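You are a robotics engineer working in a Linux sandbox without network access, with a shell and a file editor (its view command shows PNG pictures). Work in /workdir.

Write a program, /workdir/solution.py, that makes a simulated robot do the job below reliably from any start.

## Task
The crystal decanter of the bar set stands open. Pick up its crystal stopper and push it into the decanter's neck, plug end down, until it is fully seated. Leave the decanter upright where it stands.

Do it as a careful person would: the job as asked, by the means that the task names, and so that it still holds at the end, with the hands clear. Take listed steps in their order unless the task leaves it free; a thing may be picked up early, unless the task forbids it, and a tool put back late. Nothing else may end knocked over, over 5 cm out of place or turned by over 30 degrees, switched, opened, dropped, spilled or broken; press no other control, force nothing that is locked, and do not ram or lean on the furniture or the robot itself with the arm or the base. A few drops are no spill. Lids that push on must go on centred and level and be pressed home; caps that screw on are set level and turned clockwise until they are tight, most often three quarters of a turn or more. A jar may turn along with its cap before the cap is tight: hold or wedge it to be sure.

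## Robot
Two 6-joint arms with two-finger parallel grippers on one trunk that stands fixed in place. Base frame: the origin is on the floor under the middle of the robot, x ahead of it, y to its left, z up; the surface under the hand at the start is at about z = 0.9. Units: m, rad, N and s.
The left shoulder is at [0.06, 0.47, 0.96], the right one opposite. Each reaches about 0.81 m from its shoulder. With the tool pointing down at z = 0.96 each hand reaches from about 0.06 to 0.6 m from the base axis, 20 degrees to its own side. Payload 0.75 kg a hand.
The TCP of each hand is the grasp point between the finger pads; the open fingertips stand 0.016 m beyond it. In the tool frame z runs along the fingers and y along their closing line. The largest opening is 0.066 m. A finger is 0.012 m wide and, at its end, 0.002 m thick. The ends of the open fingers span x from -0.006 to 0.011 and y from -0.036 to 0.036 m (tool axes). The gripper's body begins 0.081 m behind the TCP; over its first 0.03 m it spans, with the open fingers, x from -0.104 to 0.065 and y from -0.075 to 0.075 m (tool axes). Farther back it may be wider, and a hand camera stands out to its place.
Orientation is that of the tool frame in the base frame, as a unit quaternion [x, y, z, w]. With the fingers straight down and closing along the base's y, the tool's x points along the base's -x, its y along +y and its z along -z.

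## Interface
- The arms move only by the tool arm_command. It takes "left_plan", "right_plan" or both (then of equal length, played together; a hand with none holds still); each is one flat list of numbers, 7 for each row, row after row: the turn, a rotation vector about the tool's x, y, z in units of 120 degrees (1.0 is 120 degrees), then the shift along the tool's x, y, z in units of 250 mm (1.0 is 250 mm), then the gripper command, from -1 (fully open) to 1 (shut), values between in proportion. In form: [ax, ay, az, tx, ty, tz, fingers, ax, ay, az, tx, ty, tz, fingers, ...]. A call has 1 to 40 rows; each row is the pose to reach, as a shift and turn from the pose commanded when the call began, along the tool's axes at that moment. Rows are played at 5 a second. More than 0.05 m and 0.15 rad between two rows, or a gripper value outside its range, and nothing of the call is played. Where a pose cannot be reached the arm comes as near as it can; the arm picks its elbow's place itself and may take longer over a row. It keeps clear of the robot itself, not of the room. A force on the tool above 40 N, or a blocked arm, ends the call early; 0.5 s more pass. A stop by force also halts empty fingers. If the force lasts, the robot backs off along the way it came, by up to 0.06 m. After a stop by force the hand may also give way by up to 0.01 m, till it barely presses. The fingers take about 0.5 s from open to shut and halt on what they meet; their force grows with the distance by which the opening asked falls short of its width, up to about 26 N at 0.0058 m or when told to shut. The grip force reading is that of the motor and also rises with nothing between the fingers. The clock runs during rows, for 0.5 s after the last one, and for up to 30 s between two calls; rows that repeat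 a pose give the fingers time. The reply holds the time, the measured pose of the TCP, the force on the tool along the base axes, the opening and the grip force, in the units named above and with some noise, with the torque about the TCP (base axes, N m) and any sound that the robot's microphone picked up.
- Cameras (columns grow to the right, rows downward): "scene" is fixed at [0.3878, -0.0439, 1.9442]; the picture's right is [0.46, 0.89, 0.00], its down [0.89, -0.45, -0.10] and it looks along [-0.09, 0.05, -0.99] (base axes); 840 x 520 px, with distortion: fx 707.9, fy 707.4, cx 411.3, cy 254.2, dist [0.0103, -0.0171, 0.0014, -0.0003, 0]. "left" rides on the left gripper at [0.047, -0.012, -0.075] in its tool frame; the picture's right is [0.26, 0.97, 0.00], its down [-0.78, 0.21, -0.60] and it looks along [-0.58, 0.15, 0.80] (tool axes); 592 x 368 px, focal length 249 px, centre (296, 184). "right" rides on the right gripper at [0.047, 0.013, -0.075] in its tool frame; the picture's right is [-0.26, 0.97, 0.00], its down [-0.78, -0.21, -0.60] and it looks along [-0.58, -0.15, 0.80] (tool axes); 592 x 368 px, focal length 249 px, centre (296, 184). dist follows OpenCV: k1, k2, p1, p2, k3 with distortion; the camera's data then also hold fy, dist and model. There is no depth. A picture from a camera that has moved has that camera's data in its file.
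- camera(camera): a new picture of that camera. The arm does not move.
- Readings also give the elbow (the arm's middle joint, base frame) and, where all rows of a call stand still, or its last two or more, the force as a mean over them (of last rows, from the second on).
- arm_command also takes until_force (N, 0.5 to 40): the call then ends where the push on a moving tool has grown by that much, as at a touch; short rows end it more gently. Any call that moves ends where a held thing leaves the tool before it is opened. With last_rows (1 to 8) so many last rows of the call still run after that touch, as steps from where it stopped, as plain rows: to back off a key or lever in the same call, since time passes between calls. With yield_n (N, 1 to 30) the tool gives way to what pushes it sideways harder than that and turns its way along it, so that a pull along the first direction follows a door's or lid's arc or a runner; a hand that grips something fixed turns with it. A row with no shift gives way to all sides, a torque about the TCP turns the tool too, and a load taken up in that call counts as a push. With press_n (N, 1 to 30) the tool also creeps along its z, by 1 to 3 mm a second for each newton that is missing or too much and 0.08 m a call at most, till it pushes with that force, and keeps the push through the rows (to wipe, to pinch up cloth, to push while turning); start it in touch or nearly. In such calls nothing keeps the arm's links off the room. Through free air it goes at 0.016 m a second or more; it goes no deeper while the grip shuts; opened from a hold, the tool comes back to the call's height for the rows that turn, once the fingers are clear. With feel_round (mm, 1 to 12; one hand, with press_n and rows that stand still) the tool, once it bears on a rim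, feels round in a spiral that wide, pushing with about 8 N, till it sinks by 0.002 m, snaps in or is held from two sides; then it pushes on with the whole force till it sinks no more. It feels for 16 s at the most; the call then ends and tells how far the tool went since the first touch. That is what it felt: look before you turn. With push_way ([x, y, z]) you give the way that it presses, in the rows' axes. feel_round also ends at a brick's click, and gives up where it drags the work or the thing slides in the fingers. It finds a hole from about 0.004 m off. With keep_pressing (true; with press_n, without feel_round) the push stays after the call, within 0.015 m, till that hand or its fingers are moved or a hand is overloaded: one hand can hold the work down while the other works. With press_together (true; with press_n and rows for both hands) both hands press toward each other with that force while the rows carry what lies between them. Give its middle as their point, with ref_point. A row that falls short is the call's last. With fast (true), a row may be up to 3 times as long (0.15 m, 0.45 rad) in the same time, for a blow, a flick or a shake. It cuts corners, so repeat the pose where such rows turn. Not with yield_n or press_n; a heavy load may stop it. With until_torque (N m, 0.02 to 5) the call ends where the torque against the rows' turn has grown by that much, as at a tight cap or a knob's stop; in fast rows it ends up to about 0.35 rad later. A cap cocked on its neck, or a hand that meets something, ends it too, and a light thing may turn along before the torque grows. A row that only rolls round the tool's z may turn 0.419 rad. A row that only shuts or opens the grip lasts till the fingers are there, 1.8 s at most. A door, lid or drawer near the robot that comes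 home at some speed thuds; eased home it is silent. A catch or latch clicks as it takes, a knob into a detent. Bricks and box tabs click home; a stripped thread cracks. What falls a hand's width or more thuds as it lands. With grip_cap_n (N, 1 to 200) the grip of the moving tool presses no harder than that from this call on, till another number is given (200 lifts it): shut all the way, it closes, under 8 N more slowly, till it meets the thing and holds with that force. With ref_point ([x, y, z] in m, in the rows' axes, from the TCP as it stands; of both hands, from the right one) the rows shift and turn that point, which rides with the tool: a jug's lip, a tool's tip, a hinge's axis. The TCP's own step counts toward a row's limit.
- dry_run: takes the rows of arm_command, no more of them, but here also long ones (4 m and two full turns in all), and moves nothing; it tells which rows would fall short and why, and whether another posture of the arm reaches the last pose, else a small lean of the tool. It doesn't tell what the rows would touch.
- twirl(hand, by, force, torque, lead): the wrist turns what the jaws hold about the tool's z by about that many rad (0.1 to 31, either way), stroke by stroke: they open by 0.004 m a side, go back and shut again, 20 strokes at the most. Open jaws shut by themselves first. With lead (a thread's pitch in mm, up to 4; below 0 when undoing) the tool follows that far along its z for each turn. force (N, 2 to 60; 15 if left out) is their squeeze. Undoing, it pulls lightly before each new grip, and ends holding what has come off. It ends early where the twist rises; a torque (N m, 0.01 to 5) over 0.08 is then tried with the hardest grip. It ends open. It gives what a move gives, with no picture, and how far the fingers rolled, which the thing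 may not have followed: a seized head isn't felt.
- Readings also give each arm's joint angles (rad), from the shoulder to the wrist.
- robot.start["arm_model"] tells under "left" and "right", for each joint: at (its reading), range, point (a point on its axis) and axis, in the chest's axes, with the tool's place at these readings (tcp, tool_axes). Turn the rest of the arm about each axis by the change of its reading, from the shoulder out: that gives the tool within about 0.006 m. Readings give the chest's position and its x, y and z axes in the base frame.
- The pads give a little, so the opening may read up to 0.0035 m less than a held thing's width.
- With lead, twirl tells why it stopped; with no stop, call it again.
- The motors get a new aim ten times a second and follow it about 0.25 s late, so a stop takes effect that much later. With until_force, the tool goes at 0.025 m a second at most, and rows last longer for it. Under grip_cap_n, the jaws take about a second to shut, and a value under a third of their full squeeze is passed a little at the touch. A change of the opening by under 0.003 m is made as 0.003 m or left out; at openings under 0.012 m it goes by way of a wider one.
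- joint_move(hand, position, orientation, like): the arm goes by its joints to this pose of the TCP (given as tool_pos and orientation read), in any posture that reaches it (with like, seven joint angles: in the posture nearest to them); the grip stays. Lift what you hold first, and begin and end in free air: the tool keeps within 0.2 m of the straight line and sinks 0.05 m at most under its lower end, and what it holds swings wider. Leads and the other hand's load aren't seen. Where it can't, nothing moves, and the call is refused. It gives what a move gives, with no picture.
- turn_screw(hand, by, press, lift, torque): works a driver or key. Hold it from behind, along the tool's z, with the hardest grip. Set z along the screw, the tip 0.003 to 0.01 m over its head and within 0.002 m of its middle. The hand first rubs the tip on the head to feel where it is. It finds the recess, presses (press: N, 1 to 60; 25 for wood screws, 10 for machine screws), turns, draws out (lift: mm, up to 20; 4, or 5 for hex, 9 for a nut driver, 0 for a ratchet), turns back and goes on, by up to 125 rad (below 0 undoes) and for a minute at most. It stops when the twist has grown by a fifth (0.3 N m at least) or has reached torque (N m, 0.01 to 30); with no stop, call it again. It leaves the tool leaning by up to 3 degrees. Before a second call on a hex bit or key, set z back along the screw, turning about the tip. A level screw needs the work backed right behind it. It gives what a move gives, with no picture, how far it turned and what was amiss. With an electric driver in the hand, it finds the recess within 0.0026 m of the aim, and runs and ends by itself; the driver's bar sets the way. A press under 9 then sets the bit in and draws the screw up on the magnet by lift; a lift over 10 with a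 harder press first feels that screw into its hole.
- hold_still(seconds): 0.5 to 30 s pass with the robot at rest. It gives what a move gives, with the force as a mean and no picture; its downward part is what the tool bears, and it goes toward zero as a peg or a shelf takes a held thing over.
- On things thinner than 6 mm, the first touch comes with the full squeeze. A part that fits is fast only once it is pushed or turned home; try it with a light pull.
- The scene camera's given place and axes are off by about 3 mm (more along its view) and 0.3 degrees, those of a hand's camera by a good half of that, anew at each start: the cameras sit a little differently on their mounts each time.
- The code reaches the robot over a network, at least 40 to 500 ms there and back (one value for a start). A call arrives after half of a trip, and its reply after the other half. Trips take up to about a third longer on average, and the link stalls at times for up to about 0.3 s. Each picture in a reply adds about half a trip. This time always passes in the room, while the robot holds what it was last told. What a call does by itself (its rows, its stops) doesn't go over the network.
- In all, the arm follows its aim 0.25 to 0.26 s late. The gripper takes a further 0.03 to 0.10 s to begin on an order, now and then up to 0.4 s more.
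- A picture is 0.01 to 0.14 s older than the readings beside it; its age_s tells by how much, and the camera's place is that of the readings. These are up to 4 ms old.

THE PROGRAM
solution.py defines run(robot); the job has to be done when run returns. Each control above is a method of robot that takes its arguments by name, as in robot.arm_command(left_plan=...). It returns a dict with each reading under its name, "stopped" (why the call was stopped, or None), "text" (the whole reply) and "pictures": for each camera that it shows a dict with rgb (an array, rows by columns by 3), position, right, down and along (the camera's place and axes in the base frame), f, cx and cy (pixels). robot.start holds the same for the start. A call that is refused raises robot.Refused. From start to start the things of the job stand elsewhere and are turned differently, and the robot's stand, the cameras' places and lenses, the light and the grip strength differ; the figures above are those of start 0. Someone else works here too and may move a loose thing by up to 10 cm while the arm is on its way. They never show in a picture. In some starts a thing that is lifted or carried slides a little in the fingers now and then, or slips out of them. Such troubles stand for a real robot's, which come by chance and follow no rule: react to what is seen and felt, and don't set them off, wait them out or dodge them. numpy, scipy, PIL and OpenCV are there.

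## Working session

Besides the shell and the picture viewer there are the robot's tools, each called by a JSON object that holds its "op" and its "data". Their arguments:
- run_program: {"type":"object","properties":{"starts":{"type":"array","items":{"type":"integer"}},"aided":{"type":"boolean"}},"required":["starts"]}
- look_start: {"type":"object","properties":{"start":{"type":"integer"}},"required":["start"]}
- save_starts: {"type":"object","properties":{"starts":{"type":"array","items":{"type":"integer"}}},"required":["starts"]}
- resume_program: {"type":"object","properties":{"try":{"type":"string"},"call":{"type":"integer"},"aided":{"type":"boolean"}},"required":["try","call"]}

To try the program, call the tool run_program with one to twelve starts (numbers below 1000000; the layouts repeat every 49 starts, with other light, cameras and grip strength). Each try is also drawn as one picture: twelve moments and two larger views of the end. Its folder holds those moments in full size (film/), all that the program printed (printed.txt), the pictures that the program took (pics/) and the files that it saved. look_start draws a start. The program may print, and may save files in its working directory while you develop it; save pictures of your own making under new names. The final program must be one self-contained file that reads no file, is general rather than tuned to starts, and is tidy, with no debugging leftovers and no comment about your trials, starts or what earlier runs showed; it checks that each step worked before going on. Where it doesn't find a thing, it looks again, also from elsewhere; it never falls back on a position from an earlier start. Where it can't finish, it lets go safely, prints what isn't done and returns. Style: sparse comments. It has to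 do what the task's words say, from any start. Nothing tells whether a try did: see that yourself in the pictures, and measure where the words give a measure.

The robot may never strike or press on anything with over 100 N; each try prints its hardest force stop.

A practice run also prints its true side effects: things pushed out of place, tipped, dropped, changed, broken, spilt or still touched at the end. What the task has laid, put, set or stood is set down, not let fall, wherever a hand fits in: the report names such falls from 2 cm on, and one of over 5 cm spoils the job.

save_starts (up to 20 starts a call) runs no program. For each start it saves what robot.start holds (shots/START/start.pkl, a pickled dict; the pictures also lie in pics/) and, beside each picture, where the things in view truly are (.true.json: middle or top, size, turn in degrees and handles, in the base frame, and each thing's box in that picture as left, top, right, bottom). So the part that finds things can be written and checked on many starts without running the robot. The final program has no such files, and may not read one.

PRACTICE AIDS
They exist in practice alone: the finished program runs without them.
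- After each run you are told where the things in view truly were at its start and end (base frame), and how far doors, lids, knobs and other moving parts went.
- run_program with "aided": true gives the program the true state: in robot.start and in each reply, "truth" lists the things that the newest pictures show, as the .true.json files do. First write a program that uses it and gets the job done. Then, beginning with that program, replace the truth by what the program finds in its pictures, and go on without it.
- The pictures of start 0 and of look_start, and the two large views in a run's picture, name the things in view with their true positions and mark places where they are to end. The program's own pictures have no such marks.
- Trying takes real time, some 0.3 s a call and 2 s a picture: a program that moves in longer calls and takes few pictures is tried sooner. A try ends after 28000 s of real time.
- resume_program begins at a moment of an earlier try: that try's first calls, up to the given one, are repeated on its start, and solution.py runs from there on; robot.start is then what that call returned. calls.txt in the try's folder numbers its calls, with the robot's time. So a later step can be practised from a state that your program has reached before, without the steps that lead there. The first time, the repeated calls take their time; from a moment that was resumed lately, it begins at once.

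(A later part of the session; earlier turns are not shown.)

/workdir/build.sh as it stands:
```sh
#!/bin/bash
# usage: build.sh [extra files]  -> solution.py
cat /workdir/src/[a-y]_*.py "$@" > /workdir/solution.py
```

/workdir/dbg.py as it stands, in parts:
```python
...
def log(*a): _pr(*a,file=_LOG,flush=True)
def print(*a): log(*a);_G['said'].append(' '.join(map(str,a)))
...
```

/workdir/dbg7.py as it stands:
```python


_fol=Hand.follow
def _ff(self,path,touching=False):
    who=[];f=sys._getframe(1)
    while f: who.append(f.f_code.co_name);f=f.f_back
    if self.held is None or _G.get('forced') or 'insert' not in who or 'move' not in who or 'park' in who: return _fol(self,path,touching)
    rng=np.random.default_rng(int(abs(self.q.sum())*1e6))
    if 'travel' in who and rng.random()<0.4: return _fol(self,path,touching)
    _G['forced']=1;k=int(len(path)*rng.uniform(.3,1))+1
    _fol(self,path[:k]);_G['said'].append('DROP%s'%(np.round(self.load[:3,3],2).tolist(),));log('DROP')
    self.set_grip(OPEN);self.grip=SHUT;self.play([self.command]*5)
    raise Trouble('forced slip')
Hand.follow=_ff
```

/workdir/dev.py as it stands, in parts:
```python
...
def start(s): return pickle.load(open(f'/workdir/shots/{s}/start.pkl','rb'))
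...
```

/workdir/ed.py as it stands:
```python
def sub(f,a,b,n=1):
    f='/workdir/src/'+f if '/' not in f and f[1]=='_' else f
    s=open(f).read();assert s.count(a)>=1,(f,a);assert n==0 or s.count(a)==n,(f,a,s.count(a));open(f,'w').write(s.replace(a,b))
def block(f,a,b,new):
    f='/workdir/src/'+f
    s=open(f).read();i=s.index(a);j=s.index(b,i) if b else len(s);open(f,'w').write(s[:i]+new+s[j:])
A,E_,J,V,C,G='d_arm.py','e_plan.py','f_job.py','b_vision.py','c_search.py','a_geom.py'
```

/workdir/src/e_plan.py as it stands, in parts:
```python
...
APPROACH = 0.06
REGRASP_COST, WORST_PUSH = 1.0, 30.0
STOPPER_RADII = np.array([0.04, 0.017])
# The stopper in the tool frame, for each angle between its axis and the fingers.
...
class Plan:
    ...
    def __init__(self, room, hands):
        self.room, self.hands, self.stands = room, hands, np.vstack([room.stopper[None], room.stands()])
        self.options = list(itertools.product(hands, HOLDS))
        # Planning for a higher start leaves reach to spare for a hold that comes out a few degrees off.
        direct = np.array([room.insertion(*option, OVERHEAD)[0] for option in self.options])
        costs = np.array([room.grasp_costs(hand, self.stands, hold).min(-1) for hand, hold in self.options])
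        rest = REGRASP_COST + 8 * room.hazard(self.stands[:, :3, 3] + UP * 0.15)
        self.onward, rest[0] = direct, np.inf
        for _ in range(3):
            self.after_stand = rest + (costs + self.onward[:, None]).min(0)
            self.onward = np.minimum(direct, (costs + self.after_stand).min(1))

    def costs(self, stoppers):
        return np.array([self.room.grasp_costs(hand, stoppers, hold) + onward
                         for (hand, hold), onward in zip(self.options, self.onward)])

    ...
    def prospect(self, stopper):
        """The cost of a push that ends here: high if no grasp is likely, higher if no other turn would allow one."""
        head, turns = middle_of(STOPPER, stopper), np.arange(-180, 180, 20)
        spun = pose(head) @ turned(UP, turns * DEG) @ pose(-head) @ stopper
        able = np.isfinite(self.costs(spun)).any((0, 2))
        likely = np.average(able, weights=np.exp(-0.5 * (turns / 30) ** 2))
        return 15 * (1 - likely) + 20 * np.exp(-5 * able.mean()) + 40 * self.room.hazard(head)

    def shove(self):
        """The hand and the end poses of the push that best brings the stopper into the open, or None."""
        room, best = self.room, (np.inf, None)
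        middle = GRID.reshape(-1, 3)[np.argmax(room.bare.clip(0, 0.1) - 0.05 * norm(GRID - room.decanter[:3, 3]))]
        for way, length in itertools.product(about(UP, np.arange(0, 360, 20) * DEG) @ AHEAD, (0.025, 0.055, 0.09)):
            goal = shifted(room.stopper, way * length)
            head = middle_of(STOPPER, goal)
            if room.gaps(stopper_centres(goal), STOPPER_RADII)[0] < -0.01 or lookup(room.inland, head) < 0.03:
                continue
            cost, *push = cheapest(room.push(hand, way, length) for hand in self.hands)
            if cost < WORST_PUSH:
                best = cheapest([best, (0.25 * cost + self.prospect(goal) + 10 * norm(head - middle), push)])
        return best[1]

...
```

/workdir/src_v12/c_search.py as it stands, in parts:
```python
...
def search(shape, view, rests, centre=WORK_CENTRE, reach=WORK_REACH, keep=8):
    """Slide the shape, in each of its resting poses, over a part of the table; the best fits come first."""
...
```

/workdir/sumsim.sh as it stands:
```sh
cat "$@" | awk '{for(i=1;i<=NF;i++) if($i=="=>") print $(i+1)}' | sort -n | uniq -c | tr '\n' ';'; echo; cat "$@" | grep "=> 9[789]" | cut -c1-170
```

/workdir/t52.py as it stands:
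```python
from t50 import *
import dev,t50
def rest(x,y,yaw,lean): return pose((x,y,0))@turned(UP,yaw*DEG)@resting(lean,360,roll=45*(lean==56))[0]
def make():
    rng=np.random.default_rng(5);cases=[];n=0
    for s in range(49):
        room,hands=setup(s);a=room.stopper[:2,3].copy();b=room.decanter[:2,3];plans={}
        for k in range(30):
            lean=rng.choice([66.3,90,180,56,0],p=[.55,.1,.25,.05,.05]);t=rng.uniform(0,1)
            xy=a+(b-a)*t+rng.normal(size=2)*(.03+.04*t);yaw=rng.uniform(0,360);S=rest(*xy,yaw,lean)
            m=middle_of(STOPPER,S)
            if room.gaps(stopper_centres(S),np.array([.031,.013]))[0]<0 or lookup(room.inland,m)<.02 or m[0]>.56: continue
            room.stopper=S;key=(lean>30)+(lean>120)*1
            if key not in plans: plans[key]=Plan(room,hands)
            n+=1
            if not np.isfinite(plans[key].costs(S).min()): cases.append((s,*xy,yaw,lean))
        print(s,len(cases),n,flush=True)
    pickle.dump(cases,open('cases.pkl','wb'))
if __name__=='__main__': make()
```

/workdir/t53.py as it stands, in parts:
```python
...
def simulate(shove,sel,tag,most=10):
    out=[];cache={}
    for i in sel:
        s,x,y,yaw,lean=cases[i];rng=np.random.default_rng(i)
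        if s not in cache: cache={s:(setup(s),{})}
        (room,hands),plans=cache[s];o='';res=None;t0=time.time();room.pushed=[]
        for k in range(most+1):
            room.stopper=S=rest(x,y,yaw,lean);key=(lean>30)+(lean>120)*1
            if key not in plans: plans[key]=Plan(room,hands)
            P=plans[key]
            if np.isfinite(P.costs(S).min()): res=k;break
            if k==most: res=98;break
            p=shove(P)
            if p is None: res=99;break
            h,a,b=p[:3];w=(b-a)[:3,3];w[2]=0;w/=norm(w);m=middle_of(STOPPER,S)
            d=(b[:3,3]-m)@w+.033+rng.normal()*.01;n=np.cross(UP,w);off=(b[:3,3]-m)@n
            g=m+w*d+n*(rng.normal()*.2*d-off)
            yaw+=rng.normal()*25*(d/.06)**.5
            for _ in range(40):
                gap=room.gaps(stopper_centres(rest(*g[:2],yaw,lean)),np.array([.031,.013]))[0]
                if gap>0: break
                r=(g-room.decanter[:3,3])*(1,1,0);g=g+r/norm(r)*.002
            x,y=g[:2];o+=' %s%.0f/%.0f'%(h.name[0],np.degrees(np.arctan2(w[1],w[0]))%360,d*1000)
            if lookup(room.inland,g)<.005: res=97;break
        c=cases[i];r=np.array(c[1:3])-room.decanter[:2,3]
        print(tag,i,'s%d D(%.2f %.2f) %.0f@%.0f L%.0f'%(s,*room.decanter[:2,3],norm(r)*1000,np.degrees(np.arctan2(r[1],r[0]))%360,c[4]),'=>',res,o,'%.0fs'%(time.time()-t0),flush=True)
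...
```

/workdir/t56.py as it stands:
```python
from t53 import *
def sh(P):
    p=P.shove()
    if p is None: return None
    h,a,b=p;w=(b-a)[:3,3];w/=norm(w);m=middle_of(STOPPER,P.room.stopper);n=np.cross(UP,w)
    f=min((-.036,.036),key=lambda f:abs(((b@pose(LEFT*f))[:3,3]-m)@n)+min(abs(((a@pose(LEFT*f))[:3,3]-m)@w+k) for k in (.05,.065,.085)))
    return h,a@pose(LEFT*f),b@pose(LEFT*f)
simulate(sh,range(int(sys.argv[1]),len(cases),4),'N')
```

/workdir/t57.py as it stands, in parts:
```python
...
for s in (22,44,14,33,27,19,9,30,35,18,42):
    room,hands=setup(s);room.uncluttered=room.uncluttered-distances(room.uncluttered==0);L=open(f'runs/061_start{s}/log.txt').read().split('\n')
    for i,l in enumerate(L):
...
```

```bash
cd /workdir && sed -i 's/room.uncluttered=room.uncluttered-distances(room.uncluttered==0);//; s/for s in (22.*/for s in (42,44,24,26,29,43,40,12,32,6):/; s/061_/062_/' t57.py && python t57.py | awk '$10>40' ; grep "TRUE sto\|== nudge" runs/062_start32/log.txt | sed 's/ dec .*//; s/array//g' | uniq | grep -B1 -A1 nudge | cut -c1-140; python - <<'E'
import cv2,glob,numpy as np
F=sorted(glob.glob('/workdir/runs/062_start32/pics/*scene.png'));ims=[]
for f in F[5::2][:20]:
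    im=cv2.imread(f)[300:520,330:680].copy();cv2.putText(im,f.split('/')[-1][:3],(5,20),0,.6,(0,255,255),2);ims.append(im)
ims+=[ims[0]*0]*(-len(ims)%5)
cv2.imwrite('/workdir/pics/a.jpg',np.vstack([np.hstack(ims[i:i+5]) for i in range(0,len(ims),5)]))
E
```

```text
42 l err 0 heading 255 cost inf doubt 55 body 55 
42 l err 0 heading 300 cost 23.4 doubt 84 body 60 
44 r err 0 heading 75 cost inf doubt 64 body 50 
44 r err 0 heading 75 cost inf doubt 75 body 65 
24 l err 0 heading 300 cost 20.2 doubt 54 body 30 
24 r err 0 heading 60 cost 20.9 doubt 81 body 55 
24 l err 0 heading 330 cost inf doubt 44 body 18 
24 r err 0 heading 60 cost 24.8 doubt 89 body 65 
26 r err 0 heading 60 cost 32.8 doubt 103 body 84 
29 l err 0 heading 330 cost 7.9 doubt 46 body 26 
29 l err 0 heading 315 cost 20.2 doubt 79 body 50 
29 l err 0 heading 315 cost 21.5 doubt 77 body 45 
29 r err 0 heading 60 cost 7.0 doubt 45 body 30 
29 l err 0 heading 315 cost 30.1 doubt 98 body 76 
43 r err 0 heading 75 cost 32.8 doubt 103 body 84 
40 r err 0 heading 120 cost inf doubt 84 body 84 
12 l err 0 heading 300 cost 20.9 doubt 80 body 55 
12 r err 0 heading 75 cost 23.4 doubt 84 body 67 
12 l err 0 heading 300 cost 27.5 doubt 94 body 75 
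12 r err 0 heading 90 cost 30.1 doubt 84 body 84 
12 l err 0 heading 300 cost 25.4 doubt 89 body 65 
12 r err 0 heading 75 cost 23.2 doubt 84 body 67 
32 r err 0 heading 0 cost 11.4 doubt 53 body 10 
32 r err 0 heading 75 cost inf doubt 103 body 88 
32 r err 0 heading 345 cost inf doubt 73 body 25 
32 r err 0 heading 75 cost inf doubt 103 body 88 
32 r err 0 heading 0 cost 13.2 doubt 63 body 10 
6 r err 0 heading 75 cost 18.0 doubt 75 body 65 
    TRUE sto [0.518, -0.045, 0.932] y-166.0 t0
== nudge t 89.7 call 35 left (([466.6,   8.7, 934. ]), 128) (([485.7, -99.6, 934. ]), 128)
    TRUE sto [0.532, -0.1, 0.926] y-159.0 t61
== nudge t 156.4 call 61 right (([480.4, -65.8, 934. ]), 128) (([545.4, -65.8, 934. ]), 128)
    TRUE sto [0.556, -0.098, 0.926] y-128.0 t59
== nudge t 199.6 call 78 right (([517.9, -45.3, 934. ]), 138) (([579. , -67.5, 934. ]), 138)
    TRUE sto [0.58, -0.132, 0.93] y170.0 t62
== nudge t 247.7 call 96 right (([ 617.7, -219.5,  934. ]), 138) (([ 629. , -155.5,  934. ]), 138)
    TRUE sto [0.574, -0.112, 0.93] y-170.0 t62
== nudge t 425.1 call 160 right (([525.4, -79.1, 934. ]), 128) (([590.4, -79.1, 934. ]), 128)
    TRUE sto [0.592, -0.12, 0.932] y-152.0 t58
== nudge t 499.2 call 192 right (([ 618.6, -204.2,  934. ]), 138) (([ 629.8, -140.1,  934. ]), 138)
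    TRUE sto [0.581, -0.076, 0.931] y-159.0 t60
== nudge t 574.9 call 218 right (([525.1, -52.8, 934. ]), 128) (([590.1, -52.8, 934. ]), 128)
    TRUE sto [0.606, -0.081, 0.933] y-123.0 t54
```

View /workdir/pics/a.jpg

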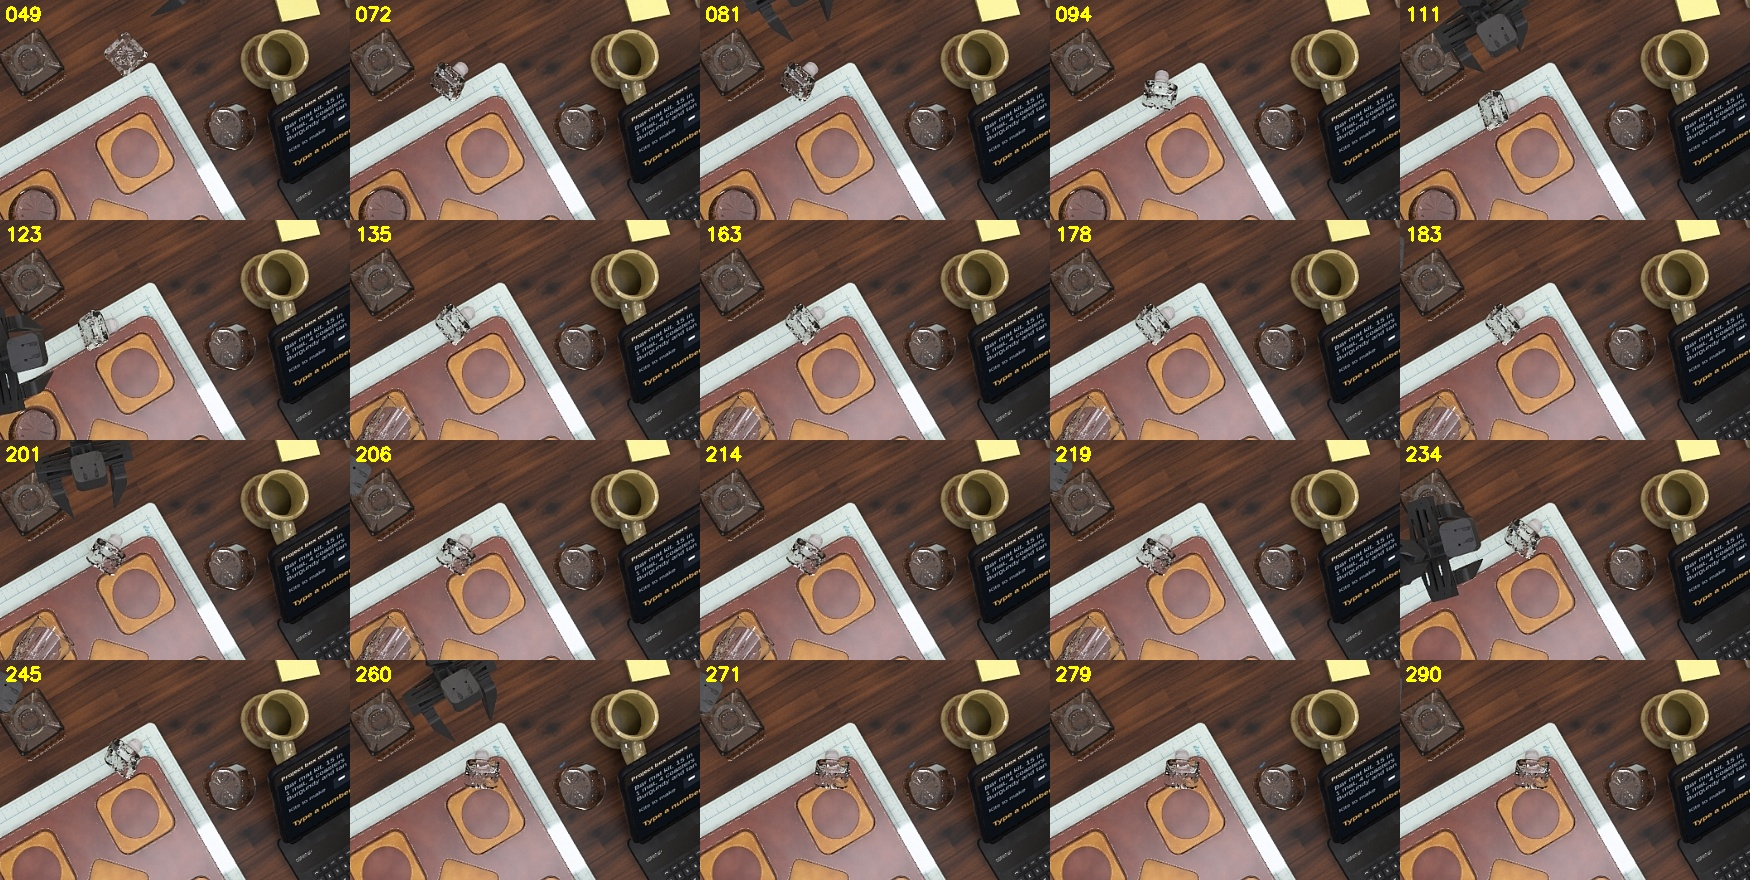

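```bash
cd /workdir && cat > t59.py <<'E'
import re,glob
T=[];F=[]
for f in sorted(glob.glob('runs/0[4-6]*/log.txt')):
    L=open(f).read().split('\n')
    for i,l in enumerate(L):
        m=re.match(r'  on_decanter (\S+) gl (\S+) depth (\S+)',l)
        if not m: continue
        prev=[x for x in L[:i] if x.startswith('== ')]
        if len(prev)>1 and prev[-2].startswith('== press'): continue
        nxt=' '.join(L[i+1:i+12]);p=re.search(r'fit pick S (\S+)',nxt)
        (F if 'not where it was' in nxt else T).append('%.2f/%s'%(float(m[1])*float(m[2]),m[3][:4]))
print('ok',sorted(T));print('false',sorted(F))
E
python t59.py
```

```text
ok ['0.24/7.1', '0.24/9.7', '0.25/7.0', '0.25/7.1', '0.26/7.1', '0.31/20.5', '0.33/17.5', '0.33/21.2', '0.37/19.3', '0.37/21.0', '0.38/17.6', '0.38/20.3', '0.38/26.3', '0.39/18.1', '0.40/18.2', '0.40/19.8', '0.41/16.5', '0.41/21.3', '0.42/16.2', '0.43/16.4', '0.44/18.6']
false ['0.22/10.7', '0.22/32.3', '0.23/32.3', '0.23/32.5', '0.23/33.3', '0.24/10.7', '0.24/32.7', '0.24/7.3', '0.26/-100', '0.26/7.2', '0.27/31.8', '0.29/-100', '0.30/-100', '0.30/28.0', '0.31/28.1', '0.31/28.3', '0.32/27.1', '0.32/27.6', '0.32/28.3', '0.32/28.5', '0.32/28.5', '0.32/28.6', '0.32/28.8', '0.32/29.1', '0.32/29.2', '0.33/27.7']
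```

```bash
cd /workdir && cat > /tmp/e.py <<'E'
from ed import *
sub(E_,"REGRASP_COST, WORST_PUSH = 1.0, 30.0\n","REGRASP_COST, RECKLESS_COST = 1.0, 23.0\n")
sub(E_,"cost < WORST_PUSH","cost < RECKLESS_COST")
sub(E_,"able = np.isfinite(self.costs(spun)).any((0, 2))","able = self.costs(spun).min((0, 2)) < RECKLESS_COST")
E
PYTHONPATH=. python /tmp/e.py; export OMP_NUM_THREADS=1 OPENBLAS_NUM_THREADS=1; sed -i 's/@w+.033+rng/@w+.025+rng/' t53.py; (python t56.py 0 > sM0.txt; python t56.py 1 > sM1.txt) & (python t56.py 2 > sM2.txt;python t56.py 3 > sM3.txt); wait; bash sumsim.sh sM[02].txt;  bash sumsim.sh sM[13].txt
```

```text
Still running in the background as job /tmp/bash_jobs.1000/70dbfd9396f3 (pid 17626)./workdir/t53.py:20: RuntimeWarning: invalid value encountered in scalar power
  yaw+=rng.normal()*25*(d/.06)**.5
/workdir/src/e_plan.py:19: RuntimeWarning: invalid value encountered in cast
  index = np.rint((points[..., :2] - GRID[0, 0, :2]) / CELL).astype(int).clip(0, np.array(grid.shape) - 1)
```

```bash
cat /tmp/bash_jobs.1000/70dbfd9396f3/stdout
```

```text
     61 1;     13 2;      6 3;      2 4;      2 5;      2 98;     14 99;
N 36 s8 D(0.47 0.05) 88@25 L66 => 99  l320/44 2s
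N 88 s21 D(0.45 -0.10) 86@17 L66 => 99  2s
N 100 s24 D(0.45 -0.08) 106@33 L66 => 98  l340/13 l260/30 r60/32 l260/36 r80/55 l0/28 l240/30 r100/11 l260/40 r80/51 12s
N 108 s26 D(0.40 -0.01) 160@33 L90 => 99  l0/54 l220/13 l0/6 l20/50 l280/19 l280/40 14s
N 116 s27 D(0.42 -0.14) 101@37 L66 => 99  l260/19 2s
N 120 s29 D(0.44 0.05) 130@22 L66 => 99  l340/49 l260/18 l280/21 l280/27 r80/29 8s
N 132 s30 D(0.44 -0.09) 103@19 L66 => 99  l280/28 2s
N 144 s33 D(0.35 -0.16) 88@35 L66 => 99  l320/19 l300/32 5s
N 148 s35 D(0.37 -0.16) 92@44 L66 => 99  l340/27 l300/31 5s
N 168 s40 D(0.36 -0.14) 76@39 L66 => 99  l320/19 3s
N 180 s43 D(0.43 -0.09) 151@36 L90 => 99  l20/59 l20/34 5s
N 6 s2 D(0.48 -0.14) 79@317 L66 => 99  2s
N 74 s18 D(0.39 -0.03) 125@19 L66 => 98  l320/27 l260/53 r60/55 r100/33 l260/87 r20/27 r100/56 l280/64 r0/15 l300/29 20s
N 142 s32 D(0.46 -0.20) 125@60 L90 => 99  l20/22 r0/34 r340/12 5s
N 154 s37 D(0.42 -0.00) 79@356 L180 => 99  1s
N 178 s42 D(0.41 -0.14) 89@70 L66 => 99  l0/24 l0/24 l280/29 6s
     70 1;      8 2;      4 3;      1 4;      1 5;      1 98;     14 99;
N 41 s9 D(0.40 0.01) 108@14 L66 => 99  l280/78 r60/95 l320/26 r80/12 l0/34 11s
N 45 s12 D(0.42 -0.06) 118@6 L180 => 99  2s
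N 125 s29 D(0.44 0.05) 87@1 L66 => 99  1s
N 137 s31 D(0.50 -0.18) 120@64 L180 => 99  l240/17 3s
N 177 s42 D(0.41 -0.14) 134@23 L0 => 99  2s
N 181 s43 D(0.43 -0.09) 122@49 L90 => 99  l20/84 l20/4 l240/23 8s
N 185 s44 D(0.42 -0.11) 85@52 L66 => 98  l0/104 r100/24 r100/27 l240/35 r100/29 l240/12 l240/58 r100/34 r80/46 l240/48 17s
N 197 s48 D(0.45 0.02) 118@54 L66 => 99  l20/94 l40/13 l40/7 l40/25 l280/28 l240/20 l0/43 23s
N 7 s2 D(0.48 -0.14) 80@67 L180 => 99  l340/25 2s
N 11 s2 D(0.48 -0.14) 87@47 L56 => 99  l320/25 2s
N 15 s3 D(0.50 0.04) 105@74 L66 => 99  l40/41 l320/20 l300/11 l280/46 10s
N 95 s23 D(0.47 -0.02) 124@58 L66 => 99  l20/53 l20/26 l0/34 l220/14 l20/-2 16s
N 139 s32 D(0.46 -0.20) 132@83 L66 => 99  l60/81 l220/46 l220/23 l40/26 l220/24 l20/30 r300/38 23s
N 143 s33 D(0.35 -0.16) 92@357 L66 => 99  2s
N 159 s38 D(0.51 -0.08) 118@81 L66 => 99  l40/83 l40/52 l40/20 l240/13 l40/21 l60/39 l60/24 l20/37 23s
```

```bash
cd /workdir && cp -r src src_v13 && ./build.sh dbg.py dbg7.py
```

```text
(no output)
```

{"op": "run_program", "data": {"starts": [701,702,703,704,705,706,707,708,709,710,711,712], "aided": true}}

```text
start 701: the program ran to its end; ended at 202 s after 110 calls; force stops 0; side effects: none; picture: runs/063_start701/film.png
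truly, at the start (base frame, m): crystal decanter middle [0.344, -0.033, 0.994], turned 69.0 degrees; crystal stopper middle [0.43, 0.1, 0.932], turned -90.0 degrees
truly, at the end (base frame, m): crystal decanter middle [0.344, -0.033, 0.994], turned 69.0 degrees
truly, parts that move: tablet lid turns from 0 (shut) to 126 (open) degrees: 126.5 at the start, 126.5 to 126.5 on the way, 126.5 at the end
sur; picL; insL; DROP[0.34, -0.03, 1.12]; thud; Trouble: forced slip.; sur; on_; picL; setL; sur; picL; insL; v; preL; on_; The stopper is seated. | ([0.344, -0.033, 1.099], 0)

start 702: the program ran to its end; ended at 377 s after 156 calls; force stops 0; side effects: none; picture: runs/063_start702/film.png
truly, at the start (base frame, m): crystal decanter middle [0.458, -0.137, 0.994], turned 8.0 degrees; crystal stopper middle [0.43, 0.15, 0.932], turned -90.0 degrees; sticky notes middle [0.585, 0.355, 0.905], turned -108.0 degrees; felt buffing block middle [0.625, 0.465, 0.916], turned -15.0 degrees
truly, at the end (base frame, m): crystal decanter middle [0.458, -0.137, 0.994], turned 8.0 degrees; crystal stopper middle [0.458, -0.137, 1.099], turned 25.0 degrees; sticky notes middle [0.585, 0.355, 0.905], turned -108.0 degrees
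truly, parts that move: tablet lid turns from 0 (shut) to 126 (open) degrees: 126.5 at the start, 126.5 to 126.5 on the way, 126.5 at the end
sur; picL; setL; picR; insR; DROP[0.43, 0.02, 1.05]; thud; Trouble: forced slip.; sur; nudL; sur; picL; setL; sur; picR; insR; v; v; v; preR; on_; The stopper is seated. | ([0.458, -0.137, 1.099], 0)

start 703: the program ran to its end; ended at 238 s after 122 calls; force stops 0; side effects: none; picture: runs/063_start703/film.png
truly, at the start (base frame, m): crystal decanter middle [0.317, 0.031, 0.994], turned -128.0 degrees; crystal stopper middle [0.38, 0.15, 0.932], turned -90.0 degrees; sticky notes middle [0.535, 0.355, 0.905], turned -108.0 degrees; stoneware mug middle [0.632, 0.243, 0.955], turned -90.0 degrees; cut glass tumbler middle [0.628, -0.274, 0.958], turned -69.0 degrees
truly, at the end (base frame, m): crystal decanter middle [0.317, 0.031, 0.994], turned -128.0 degrees; crystal stopper middle [0.317, 0.031, 1.099], turned 36.0 degrees
truly, parts that move: tablet lid turns from 0 (shut) to 126 (open) degrees: 126.5 at the start, 126.5 to 126.5 on the way, 126.5 at the end
sur; picL; insL; DROP[0.36, 0.14, 1.12]; thud; Trouble: forced slip.; sur; nudL; sur; picL; setL; sur; picL; insL; v; preL; on_; The stopper is seated. | ([0.317, 0.031, 1.099], 0)

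start 704: the program ran to its end; ended at 234 s after 107 calls; force stops 0; side effects: none; picture: runs/063_start704/film.png
truly, at the start (base frame, m): crystal decanter middle [0.39, -0.028, 0.994], turned -159.0 degrees; crystal stopper middle [0.43, 0.2, 0.932], turned -90.0 degrees
truly, at the end (base frame, m): crystal decanter middle [0.39, -0.028, 0.994], turned -159.0 degrees
truly, parts that move: tablet lid turns from 0 (shut) to 126 (open) degrees: 126.5 at the start, 126.5 to 126.5 on the way, 126.5 at the end
sur; picL; insL; DROP[0.36, 0.13, 1.02]; thud; Trouble: forced slip.; sur; picL; setL; sur; picL; insL; v; preL; on_; The stopper is seated. | ([0.39, -0.028, 1.099], 0)

start 705: the program ran to its end; ended at 1775 s after 649 calls; force stops 0; side effects: decanter/cap broken; picture: runs/063_start705/film.png
truly, at the start (base frame, m): crystal decanter middle [0.377, -0.092, 0.994], turned -83.0 degrees; crystal stopper middle [0.43, 0.2, 0.932], turned -90.0 degrees; sticky notes middle [0.585, 0.405, 0.905], turned -108.0 degrees; felt buffing block middle [0.625, 0.515, 0.916], turned -15.0 degrees
truly, at the end (base frame, m): crystal decanter middle [0.377, -0.092, 0.994], turned -83.0 degrees; sticky notes middle [0.585, 0.405, 0.905], turned -108.0 degrees
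truly, parts that move: tablet lid turns from 0 (shut) to 126 (open) degrees: 126.5 at the start, 126.5 to 126.5 on the way, 126.5 at the end; space key slides from 0 (shut) to 2 (open) mm: -0 at the start, -0 to -0 on the way, -0 at the end; shift key slides from 0 (shut) to 2 (open) mm: -0 at the start, -0 to -0 on the way, -0 at the end
sur; picL; Trouble: the stopper slipped out of the fingers.; sur; picL; setL; picR; insR; DROP[0.32, -0.07, 1.12]; Trouble: forced slip.; sur; on_; Trouble: the stopper can't be found.; sur; on_; Trouble: the stopper can't be found.; sur; on_; Trouble: the stopper can't be found.; sur; on_; Trouble: the stopper can't be found.; sur; on_; Trouble: the stopper can't be found.; Not done: the stopper is not seated in the decanter. | ([0.307, -0.079, 1.163], 14)

start 706: the program ran to its end; ended at 144 s after 73 calls; force stops 0; side effects: none; picture: runs/063_start706/film.png
truly, at the start (base frame, m): crystal decanter middle [0.312, -0.052, 0.994], turned -100.0 degrees; crystal stopper middle [0.38, 0.1, 0.932], turned -90.0 degrees; cut glass tumbler middle [0.628, -0.324, 0.958], turned -69.0 degrees; leather coaster middle [0.631, -0.325, 0.911], turned -90.0 degrees; sticky notes middle [0.535, 0.305, 0.905], turned -108.0 degrees; stoneware mug middle [0.632, 0.193, 0.955], turned -90.0 degrees
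truly, at the end (base frame, m): crystal decanter middle [0.312, -0.052, 0.994], turned -100.0 degrees; felt buffing block middle [0.575, 0.415, 0.916], turned -15.0 degrees; crystal stopper middle [0.312, -0.052, 1.099], turned 117.0 degrees; sticky notes middle [0.535, 0.305, 0.905], turned -108.0 degrees
truly, parts that move: tablet lid turns from 0 (shut) to 126 (open) degrees: 126.5 at the start, 126.5 to 126.5 on the way, 126.5 at the end
sur; picL; insL; DROP[0.37, 0.1, 1.06]; thud; Trouble: forced slip.; sur; picL; insL; v; preL; on_; The stopper is seated. | ([0.312, -0.052, 1.099], 0)

start 707: the program ran to its end; ended at 181 s after 99 calls; force stops 0; side effects: none; picture: runs/063_start707/film.png
truly, at the start (base frame, m): crystal decanter middle [0.446, -0.105, 0.994], turned 105.0 degrees; sticky notes middle [0.535, 0.405, 0.905], turned -108.0 degrees; crystal stopper middle [0.38, 0.2, 0.932], turned -90.0 degrees; felt buffing block middle [0.575, 0.515, 0.916], turned -15.0 degrees; stoneware mug middle [0.632, 0.293, 0.955], turned -90.0 degrees
truly, at the end (base frame, m): crystal decanter middle [0.446, -0.105, 0.994], turned 105.0 degrees; sticky notes middle [0.535, 0.405, 0.905], turned -108.0 degrees; crystal stopper middle [0.446, -0.105, 1.099], turned 45.0 degrees; felt buffing block middle [0.575, 0.515, 0.916], turned -15.0 degrees
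truly, parts that move: tablet lid turns from 0 (shut) to 126 (open) degrees: 126.5 at the start, 126.5 to 126.5 on the way, 126.5 at the end
sur; picL; setL; picR; insR; DROP[0.33, -0.08, 1.12]; thud; Trouble: forced slip.; sur; picR; insR; v; preR; on_; The stopper is seated. | ([0.446, -0.105, 1.099], 0)

start 708: the program ran to its end; ended at 368 s after 188 calls; force stops 0; side effects: none; picture: runs/063_start708/film.png
truly, at the start (base frame, m): crystal decanter middle [0.372, -0.121, 0.994], turned -169.0 degrees; sticky notes middle [0.585, 0.355, 0.905], turned -108.0 degrees; crystal stopper middle [0.43, 0.15, 0.932], turned -90.0 degrees; felt buffing block middle [0.625, 0.465, 0.916], turned -15.0 degrees
truly, at the end (base frame, m): crystal decanter middle [0.371, -0.122, 0.994], turned -170.0 degrees; crystal stopper middle [0.371, -0.122, 1.099], turned -7.0 degrees; sticky notes middle [0.585, 0.355, 0.905], turned -108.0 degrees
truly, parts that move: tablet lid turns from 0 (shut) to 126 (open) degrees: 126.5 at the start, 126.5 to 126.5 on the way, 126.5 at the end
sur; picL; setL; picR; setR; sur; picR; insR; DROP[0.35, -0.07, 1.1]; thud; Trouble: forced slip.; sur; picL; Trouble: the stopper slid in the fingers.; sur; picL; setL; picR; insR; v; preR; on_; The stopper is seated. | ([0.371, -0.122, 1.099], 0)

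start 709: the program ran to its end; ended at 307 s after 157 calls; force stops 0; side effects: none; picture: runs/063_start709/film.png
truly, at the start (base frame, m): crystal decanter middle [0.472, -0.02, 0.994], turned 15.0 degrees; crystal stopper middle [0.43, 0.15, 0.932], turned -90.0 degrees
truly, at the end (base frame, m): crystal decanter middle [0.471, -0.02, 0.994], turned 15.0 degrees; sticky notes middle [0.585, 0.355, 0.905], turned -108.0 degrees; felt buffing block middle [0.625, 0.465, 0.916], turned -15.0 degrees
truly, parts that move: tablet lid turns from 0 (shut) to 126 (open) degrees: 126.5 at the start, 126.5 to 126.5 on the way, 126.5 at the end
sur; picL; insL; DROP[0.46, 0.04, 1.12]; thud; Trouble: forced slip.; sur; on_; picL; setL; sur; picL; insL; Trouble: the left arm is at the end of its reach.; setL; picR; insR; v; preR; on_; The stopper is seated. | ([0.471, -0.02, 1.099], 0)

start 710: the program ran to its end; ended at 1486 s after 542 calls; force stops 0; side effects: decanter/cap broken; picture: runs/063_start710/film.png
truly, at the start (base frame, m): crystal decanter middle [0.446, -0.082, 0.994], turned -116.0 degrees; crystal stopper middle [0.48, 0.2, 0.932], turned -90.0 degrees; sticky notes middle [0.635, 0.405, 0.905], turned -108.0 degrees
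truly, at the end (base frame, m): crystal decanter middle [0.446, -0.082, 0.994], turned -116.0 degrees
truly, parts that move: tablet lid turns from 0 (shut) to 126 (open) degrees: 126.5 at the start, 126.5 to 126.5 on the way, 126.5 at the end; quiet key slides from 0 (shut) to 2 (open) mm: -0 at the start, -0 to -0 on the way, -0 at the end
sur; picL; setL; picR; insR; DROP[0.38, -0.07, 1.12]; Trouble: forced slip.; sur; on_; Trouble: the stopper can't be found.; sur; on_; Trouble: the stopper can't be found.; sur; on_; Trouble: the stopper can't be found.; sur; on_; Trouble: the stopper can't be found.; sur; on_; Trouble: the stopper can't be found.; Not done: the stopper is not seated in the decanter. | ([0.38, -0.061, 1.149], 12)

start 711: the program ran to its end; ended at 666 s after 332 calls; force stops 0; side effects: none; picture: runs/063_start711/film.png
truly, at the start (base frame, m): crystal decanter middle [0.492, -0.063, 0.994], turned 159.0 degrees
truly, at the end (base frame, m): crystal decanter middle [0.492, -0.063, 0.994], turned 159.0 degrees
truly, parts that move: tablet lid turns from 0 (shut) to 126 (open) degrees: 126.5 at the start, 126.5 to 126.5 on the way, 126.5 at the end
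sur; picL; Trouble: the stopper slid in the fingers.; sur; picL; setL; picR; insR; DROP[0.49, -0.07, 1.13]; thud; Trouble: forced slip.; sur; on_; picL; setL; Trouble: the stopper slipped out of the fingers.; sur; picL; Trouble: the stopper slipped out of the fingers.; sur; picL; setL; sur; picL; setL; picR; Trouble: the right arm is at the end of its reach.; insR; Trouble: the right arm is at the end of its reach.; setR; picR; Trouble: the stopper slipped out of the fingers.; sur; picR; insR; v; preR; on_; The stopper is seated. | ([0.492, -0.063, 1.099], 0)

start 712: the program ran to its end; ended at 373 s after 178 calls; force stops 0; side effects: none; picture: runs/063_start712/film.png
truly, at the start (base frame, m): crystal decanter middle [0.401, -0.005, 0.994], turned -142.0 degrees; crystal stopper middle [0.43, 0.1, 0.932], turned -90.0 degrees
truly, at the end (base frame, m): crystal decanter middle [0.401, -0.005, 0.994], turned -142.0 degrees
truly, parts that move: tablet lid turns from 0 (shut) to 126 (open) degrees: 126.5 at the start, 126.5 to 126.5 on the way, 126.5 at the end
sur; picL; insL; Trouble: the stopper slipped out of the fingers.; sur; picL; setL; sur; picL; Trouble: the stopper slid in the fingers.; sur; picL; setL; sur; picL; insL; v; preL; on_; The stopper is seated. | ([0.401, -0.005, 1.099], 0)
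```

```bash
cd /workdir && sed -i 's/# Planning for a higher start leaves reach/# Planning for the overhead pose leaves reach/' src/e_plan.py && ./build.sh && cp solution.py final_v3.py && python - <<'E'
import ast,re
s=open('solution.py').read()
t=ast.parse(s)
names=set()
for n in ast.walk(t):
    if isinstance(n,(ast.FunctionDef,ast.ClassDef)): names.add(n.name)
    if isinstance(n,ast.Name) and isinstance(n.ctx,ast.Store): names.add(n.id)
    if isinstance(n,ast.Attribute) and isinstance(n.ctx,ast.Store): names.add(n.attr)
    if isinstance(n,ast.arg): names.add(n.arg)
print([n for n in sorted(names) if len(re.findall(r'\b'+n+r'\b',s))<2])
print(max(map(len,s.split('\n'))), len(s.split('\n')))
print([l for l in s.split('\n') if 'open(' in l or 'truth' in l or 'print' in l or 'pickle' in l])
E
grep -n "#" solution.py | grep -v -- "-----"
```

```text
[]
120 1420
['            print(f"Trouble: {trouble}.")', '    print("The stopper is seated." if seated else "Not done: the stopper is not seated in the decanter.")']
96:# Convex parts, with the origin in the middle of the foot.
113:# The outline of an open finger as the hand's camera sees it, in the tool frame.
128:# Upright; on its top; on the plug and an edge of the head; on a side of the head; on the plug and a corner.
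518:# Half the dead band that friction gives each joint, and how far gravity lets each sink (rad).
521:# Spread of the errors in the six joint readings, the arm's place and the camera's turn; their drift between looks.
524:# Spheres (x, y, z, radius) round an open finger, and round the gripper with its camera and the wrist.
697:        # The commanded pose can't be read, but in free air the arm rests within its dead band.
806:# The stopper in the tool frame, for each angle between its axis and the fingers.
1035:        # Planning for the overhead pose leaves reach to spare for a hold that comes out a few degrees off.
1326:            # The plug rests on the lip, whose height tells how far off the lip is along the line of sight.
1342:        # A plug that has shot past its seat snaps into it on the way back.
```

{"op": "run_program", "data": {"starts": [3001,3010,3019,3028,3037,3046,3055,3064,3073,3082,3091,3100]}}

```text
start 3001: the program ran to its end; ended at 129 s after 72 calls; force stops 0; side effects: none; picture: runs/064_start3001/film.png
truly, at the start (base frame, m): crystal decanter middle [0.422, -0.058, 0.994], turned 88.0 degrees; sticky notes middle [0.585, 0.355, 0.905], turned -108.0 degrees; felt buffing block middle [0.625, 0.465, 0.916], turned -15.0 degrees; crystal stopper middle [0.43, 0.15, 0.932], turned -90.0 degrees
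truly, at the end (base frame, m): crystal decanter middle [0.421, -0.059, 0.994], turned 87.0 degrees; sticky notes middle [0.585, 0.355, 0.905], turned -108.0 degrees; crystal stopper middle [0.421, -0.059, 1.099], turned -102.0 degrees
truly, parts that move: tablet lid turns from 0 (shut) to 126 (open) degrees: 126.5 at the start, 126.5 to 126.5 on the way, 126.5 at the end
The stopper is seated.

start 3010: the program ran to its end; ended at 497 s after 235 calls; force stops 0; side effects: none; picture: runs/064_start3010/film.png
truly, at the start (base frame, m): crystal decanter middle [0.446, -0.105, 0.994], turned 105.0 degrees; sticky notes middle [0.535, 0.405, 0.905], turned -108.0 degrees; crystal stopper middle [0.38, 0.2, 0.932], turned -90.0 degrees; felt buffing block middle [0.575, 0.515, 0.916], turned -15.0 degrees; stoneware mug middle [0.632, 0.293, 0.955], turned -90.0 degrees
truly, at the end (base frame, m): crystal decanter middle [0.446, -0.105, 0.994], turned 105.0 degrees; crystal stopper middle [0.446, -0.105, 1.099], turned 129.0 degrees
truly, parts that move: tablet lid turns from 0 (shut) to 126 (open) degrees: 126.5 at the start, 126.5 to 126.5 on the way, 126.5 at the end
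Trouble: the stopper slid in the fingers.
Trouble: the stopper slipped out of the fingers.
Trouble: the stopper slid in the fingers.
Trouble: the stopper slid in the fingers.
The stopper is seated.

start 3019: the program ran to its end; ended at 123 s after 72 calls; force stops 0; side effects: none; picture: runs/064_start3019/film.png
truly, at the start (base frame, m): crystal decanter middle [0.439, -0.092, 0.994], turned -42.0 degrees; crystal stopper middle [0.48, 0.2, 0.932], turned -90.0 degrees; sticky notes middle [0.635, 0.405, 0.905], turned -108.0 degrees; felt buffing block middle [0.675, 0.515, 0.916], turned -15.0 degrees
truly, at the end (base frame, m): crystal decanter middle [0.439, -0.092, 0.994], turned -42.0 degrees; crystal stopper middle [0.439, -0.092, 1.099], turned -56.0 degrees
truly, parts that move: tablet lid turns from 0 (shut) to 126 (open) degrees: 126.5 at the start, 126.5 to 126.5 on the way, 126.5 at the end
The stopper is seated.

start 3028: the program ran to its end; ended at 79 s after 44 calls; force stops 0; side effects: none; picture: runs/064_start3028/film.png
truly, at the start (base frame, m): crystal decanter middle [0.346, 0.053, 0.994], turned 119.0 degrees; crystal stopper middle [0.43, 0.2, 0.932], turned -90.0 degrees; sticky notes middle [0.585, 0.405, 0.905], turned -108.0 degrees; stoneware mug middle [0.682, 0.293, 0.955], turned -90.0 degrees
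truly, at the end (base frame, m): crystal decanter middle [0.346, 0.053, 0.994], turned 119.0 degrees; crystal stopper middle [0.346, 0.053, 1.099], turned -55.0 degrees
truly, parts that move: tablet lid turns from 0 (shut) to 126 (open) degrees: 126.5 at the start, 126.5 to 126.5 on the way, 126.5 at the end
The stopper is seated.

start 3037: the program ran to its end; ended at 79 s after 42 calls; force stops 0; side effects: none; picture: runs/064_start3037/film.png
truly, at the start (base frame, m): crystal decanter middle [0.446, 0.021, 0.994], turned 57.0 degrees; crystal stopper middle [0.43, 0.2, 0.932], turned -90.0 degrees
truly, at the end (base frame, m): crystal decanter middle [0.446, 0.021, 0.994], turned 57.0 degrees; sticky notes middle [0.585, 0.405, 0.905], turned -108.0 degrees
truly, parts that move: tablet lid turns from 0 (shut) to 126 (open) degrees: 126.5 at the start, 126.5 to 126.5 on the way, 126.5 at the end
The stopper is seated.

start 3046: the program ran to its end; ended at 273 s after 134 calls; force stops 0; side effects: none; picture: runs/064_start3046/film.png
truly, at the start (base frame, m): crystal decanter middle [0.468, 0.046, 0.994], turned -91.0 degrees; crystal stopper middle [0.43, 0.15, 0.932], turned -90.0 degrees; sticky notes middle [0.585, 0.355, 0.905], turned -108.0 degrees
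truly, at the end (base frame, m): crystal decanter middle [0.468, 0.046, 0.994], turned -92.0 degrees
truly, parts that move: tablet lid turns from 0 (shut) to 126 (open) degrees: 126.5 at the start, 126.5 to 126.5 on the way, 126.5 at the end
Trouble: the stopper slipped out of the fingers.
Trouble: the stopper slid in the fingers.
The stopper is seated.

start 3055: the program ran to its end; ended at 72 s after 39 calls; force stops 0; side effects: none; picture: runs/064_start3055/film.png
truly, at the start (base frame, m): crystal decanter middle [0.317, 0.031, 0.994], turned -128.0 degrees; crystal stopper middle [0.38, 0.15, 0.932], turned -90.0 degrees; sticky notes middle [0.535, 0.355, 0.905], turned -108.0 degrees; stoneware mug middle [0.632, 0.243, 0.955], turned -90.0 degrees; cut glass tumbler middle [0.628, -0.274, 0.958], turned -69.0 degrees
truly, at the end (base frame, m): crystal decanter middle [0.317, 0.031, 0.994], turned -129.0 degrees; sticky notes middle [0.535, 0.355, 0.905], turned -108.0 degrees; felt buffing block middle [0.575, 0.465, 0.916], turned -15.0 degrees; cut glass tumbler middle [0.628, -0.274, 0.958], turned -69.0 degrees
truly, parts that move: tablet lid turns from 0 (shut) to 126 (open) degrees: 126.5 at the start, 126.5 to 126.5 on the way, 126.5 at the end
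The stopper is seated.

start 3064: the program ran to its end; ended at 78 s after 43 calls; force stops 0; side effects: none; picture: runs/064_start3064/film.png
truly, at the start (base frame, m): crystal decanter middle [0.401, -0.005, 0.994], turned -142.0 degrees; felt buffing block middle [0.625, 0.415, 0.916], turned -15.0 degrees; sticky notes middle [0.585, 0.305, 0.905], turned -108.0 degrees; crystal stopper middle [0.43, 0.1, 0.932], turned -90.0 degrees
truly, at the end (base frame, m): crystal decanter middle [0.401, -0.005, 0.994], turned -142.0 degrees
truly, parts that move: tablet lid turns from 0 (shut) to 126 (open) degrees: 126.5 at the start, 126.5 to 126.5 on the way, 126.5 at the end
The stopper is seated.

start 3073: the program ran to its end; ended at 134 s after 74 calls; force stops 0; side effects: none; picture: runs/064_start3073/film.png
truly, at the start (base frame, m): crystal decanter middle [0.373, -0.159, 0.994], turned 157.0 degrees; sticky notes middle [0.535, 0.355, 0.905], turned -108.0 degrees; felt buffing block middle [0.575, 0.465, 0.916], turned -15.0 degrees; crystal stopper middle [0.38, 0.15, 0.932], turned -90.0 degrees; cut glass tumbler middle [0.628, -0.274, 0.958], turned -69.0 degrees
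truly, at the end (base frame, m): crystal decanter middle [0.373, -0.159, 0.994], turned 157.0 degrees; crystal stopper middle [0.373, -0.159, 1.099], turned -146.0 degrees; sticky notes middle [0.535, 0.355, 0.905], turned -108.0 degrees; felt buffing block middle [0.575, 0.465, 0.916], turned -15.0 degrees
truly, parts that move: tablet lid turns from 0 (shut) to 126 (open) degrees: 126.5 at the start, 126.5 to 126.5 on the way, 126.5 at the end
The stopper is seated.

start 3082: the program ran to its end; ended at 151 s after 75 calls; force stops 0; side effects: none; picture: runs/064_start3082/film.png
truly, at the start (base frame, m): crystal decanter middle [0.424, -0.112, 0.994], turned 164.0 degrees; crystal stopper middle [0.48, 0.1, 0.932], turned -90.0 degrees
truly, at the end (base frame, m): crystal decanter middle [0.424, -0.112, 0.994], turned 165.0 degrees; crystal stopper middle [0.424, -0.112, 1.099], turned -169.0 degrees
truly, parts that move: tablet lid turns from 0 (shut) to 126 (open) degrees: 126.5 at the start, 126.5 to 126.5 on the way, 126.5 at the end
The stopper is seated.

start 3091: the program ran to its end; ended at 154 s after 65 calls; force stops 0; side effects: none; picture: runs/064_start3091/film.png
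truly, at the start (base frame, m): crystal decanter middle [0.324, -0.061, 0.994], turned -90.0 degrees; crystal stopper middle [0.38, 0.15, 0.932], turned -90.0 degrees; cut glass tumbler middle [0.628, -0.274, 0.958], turned -69.0 degrees
truly, at the end (base frame, m): crystal decanter middle [0.324, -0.061, 0.994], turned -90.0 degrees; sticky notes middle [0.535, 0.355, 0.905], turned -108.0 degrees; felt buffing block middle [0.575, 0.465, 0.916], turned -15.0 degrees; crystal stopper middle [0.324, -0.061, 1.099], turned 105.0 degrees
truly, parts that move: tablet lid turns from 0 (shut) to 126 (open) degrees: 126.5 at the start, 126.5 to 126.5 on the way, 126.5 at the end
Trouble: the stopper slipped out of the fingers.
The stopper is seated.

start 3100: the program ran to its end; ended at 88 s after 49 calls; force stops 0; side effects: none; picture: runs/064_start3100/film.png
truly, at the start (base frame, m): crystal decanter middle [0.456, -0.017, 0.994], turned -88.0 degrees; crystal stopper middle [0.43, 0.15, 0.932], turned -90.0 degrees
truly, at the end (base frame, m): crystal decanter middle [0.456, -0.017, 0.994], turned -88.0 degrees
truly, parts that move: tablet lid turns from 0 (shut) to 126 (open) degrees: 126.5 at the start, 126.5 to 126.5 on the way, 126.5 at the end
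The stopper is seated.
```

```bash
cd /workdir && for s in 3037 3046 3055 3064 3100; do echo $s $(tail -4 runs/064_start$s/calls.txt | tr '\n' '|'); done; python - <<'E'
import cv2,glob,numpy as np
ims=[]
for s in (3037,3046,3055,3064,3100,3001):
    f=[x for x in sorted(glob.glob(f'/workdir/runs/064_start{s}/pics/*.png')) if 'scene' not in x][-1]
    im=cv2.imread(f)[0:260,150:430];im=cv2.resize(im,None,fx=2,fy=2,interpolation=cv2.INTER_CUBIC)[::-1,::-1].copy();cv2.putText(im,str(s),(5,25),0,.8,(0,255,255),2);ims.append(im)
cv2.imwrite('/workdir/pics/a.jpg',np.vstack([np.hstack(ims[:3]),np.hstack(ims[3:])]))
E
cat > solution.py <<'E'
def run(robot):
    print([(t["name"], t["centre"], t.get("tilt")) for t in robot.start.get("truth", []) if "crystal" in t["name"]])
E
```

```text
3037 39 72.8 s arm_command|40 73.0 s camera|41 73.7 s camera|42 78.5 s arm_command|
3046 131 266.6 s arm_command|132 266.8 s camera|133 267.6 s camera|134 272.4 s arm_command|
3055 36 66.7 s arm_command|37 66.8 s camera|38 67.6 s camera|39 72.1 s arm_command|
3064 40 72.1 s arm_command|41 72.2 s camera|42 72.9 s camera|43 78.0 s arm_command|
3100 46 82.0 s arm_command|47 82.1 s camera|48 82.5 s camera|49 88.0 s arm_command|
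```

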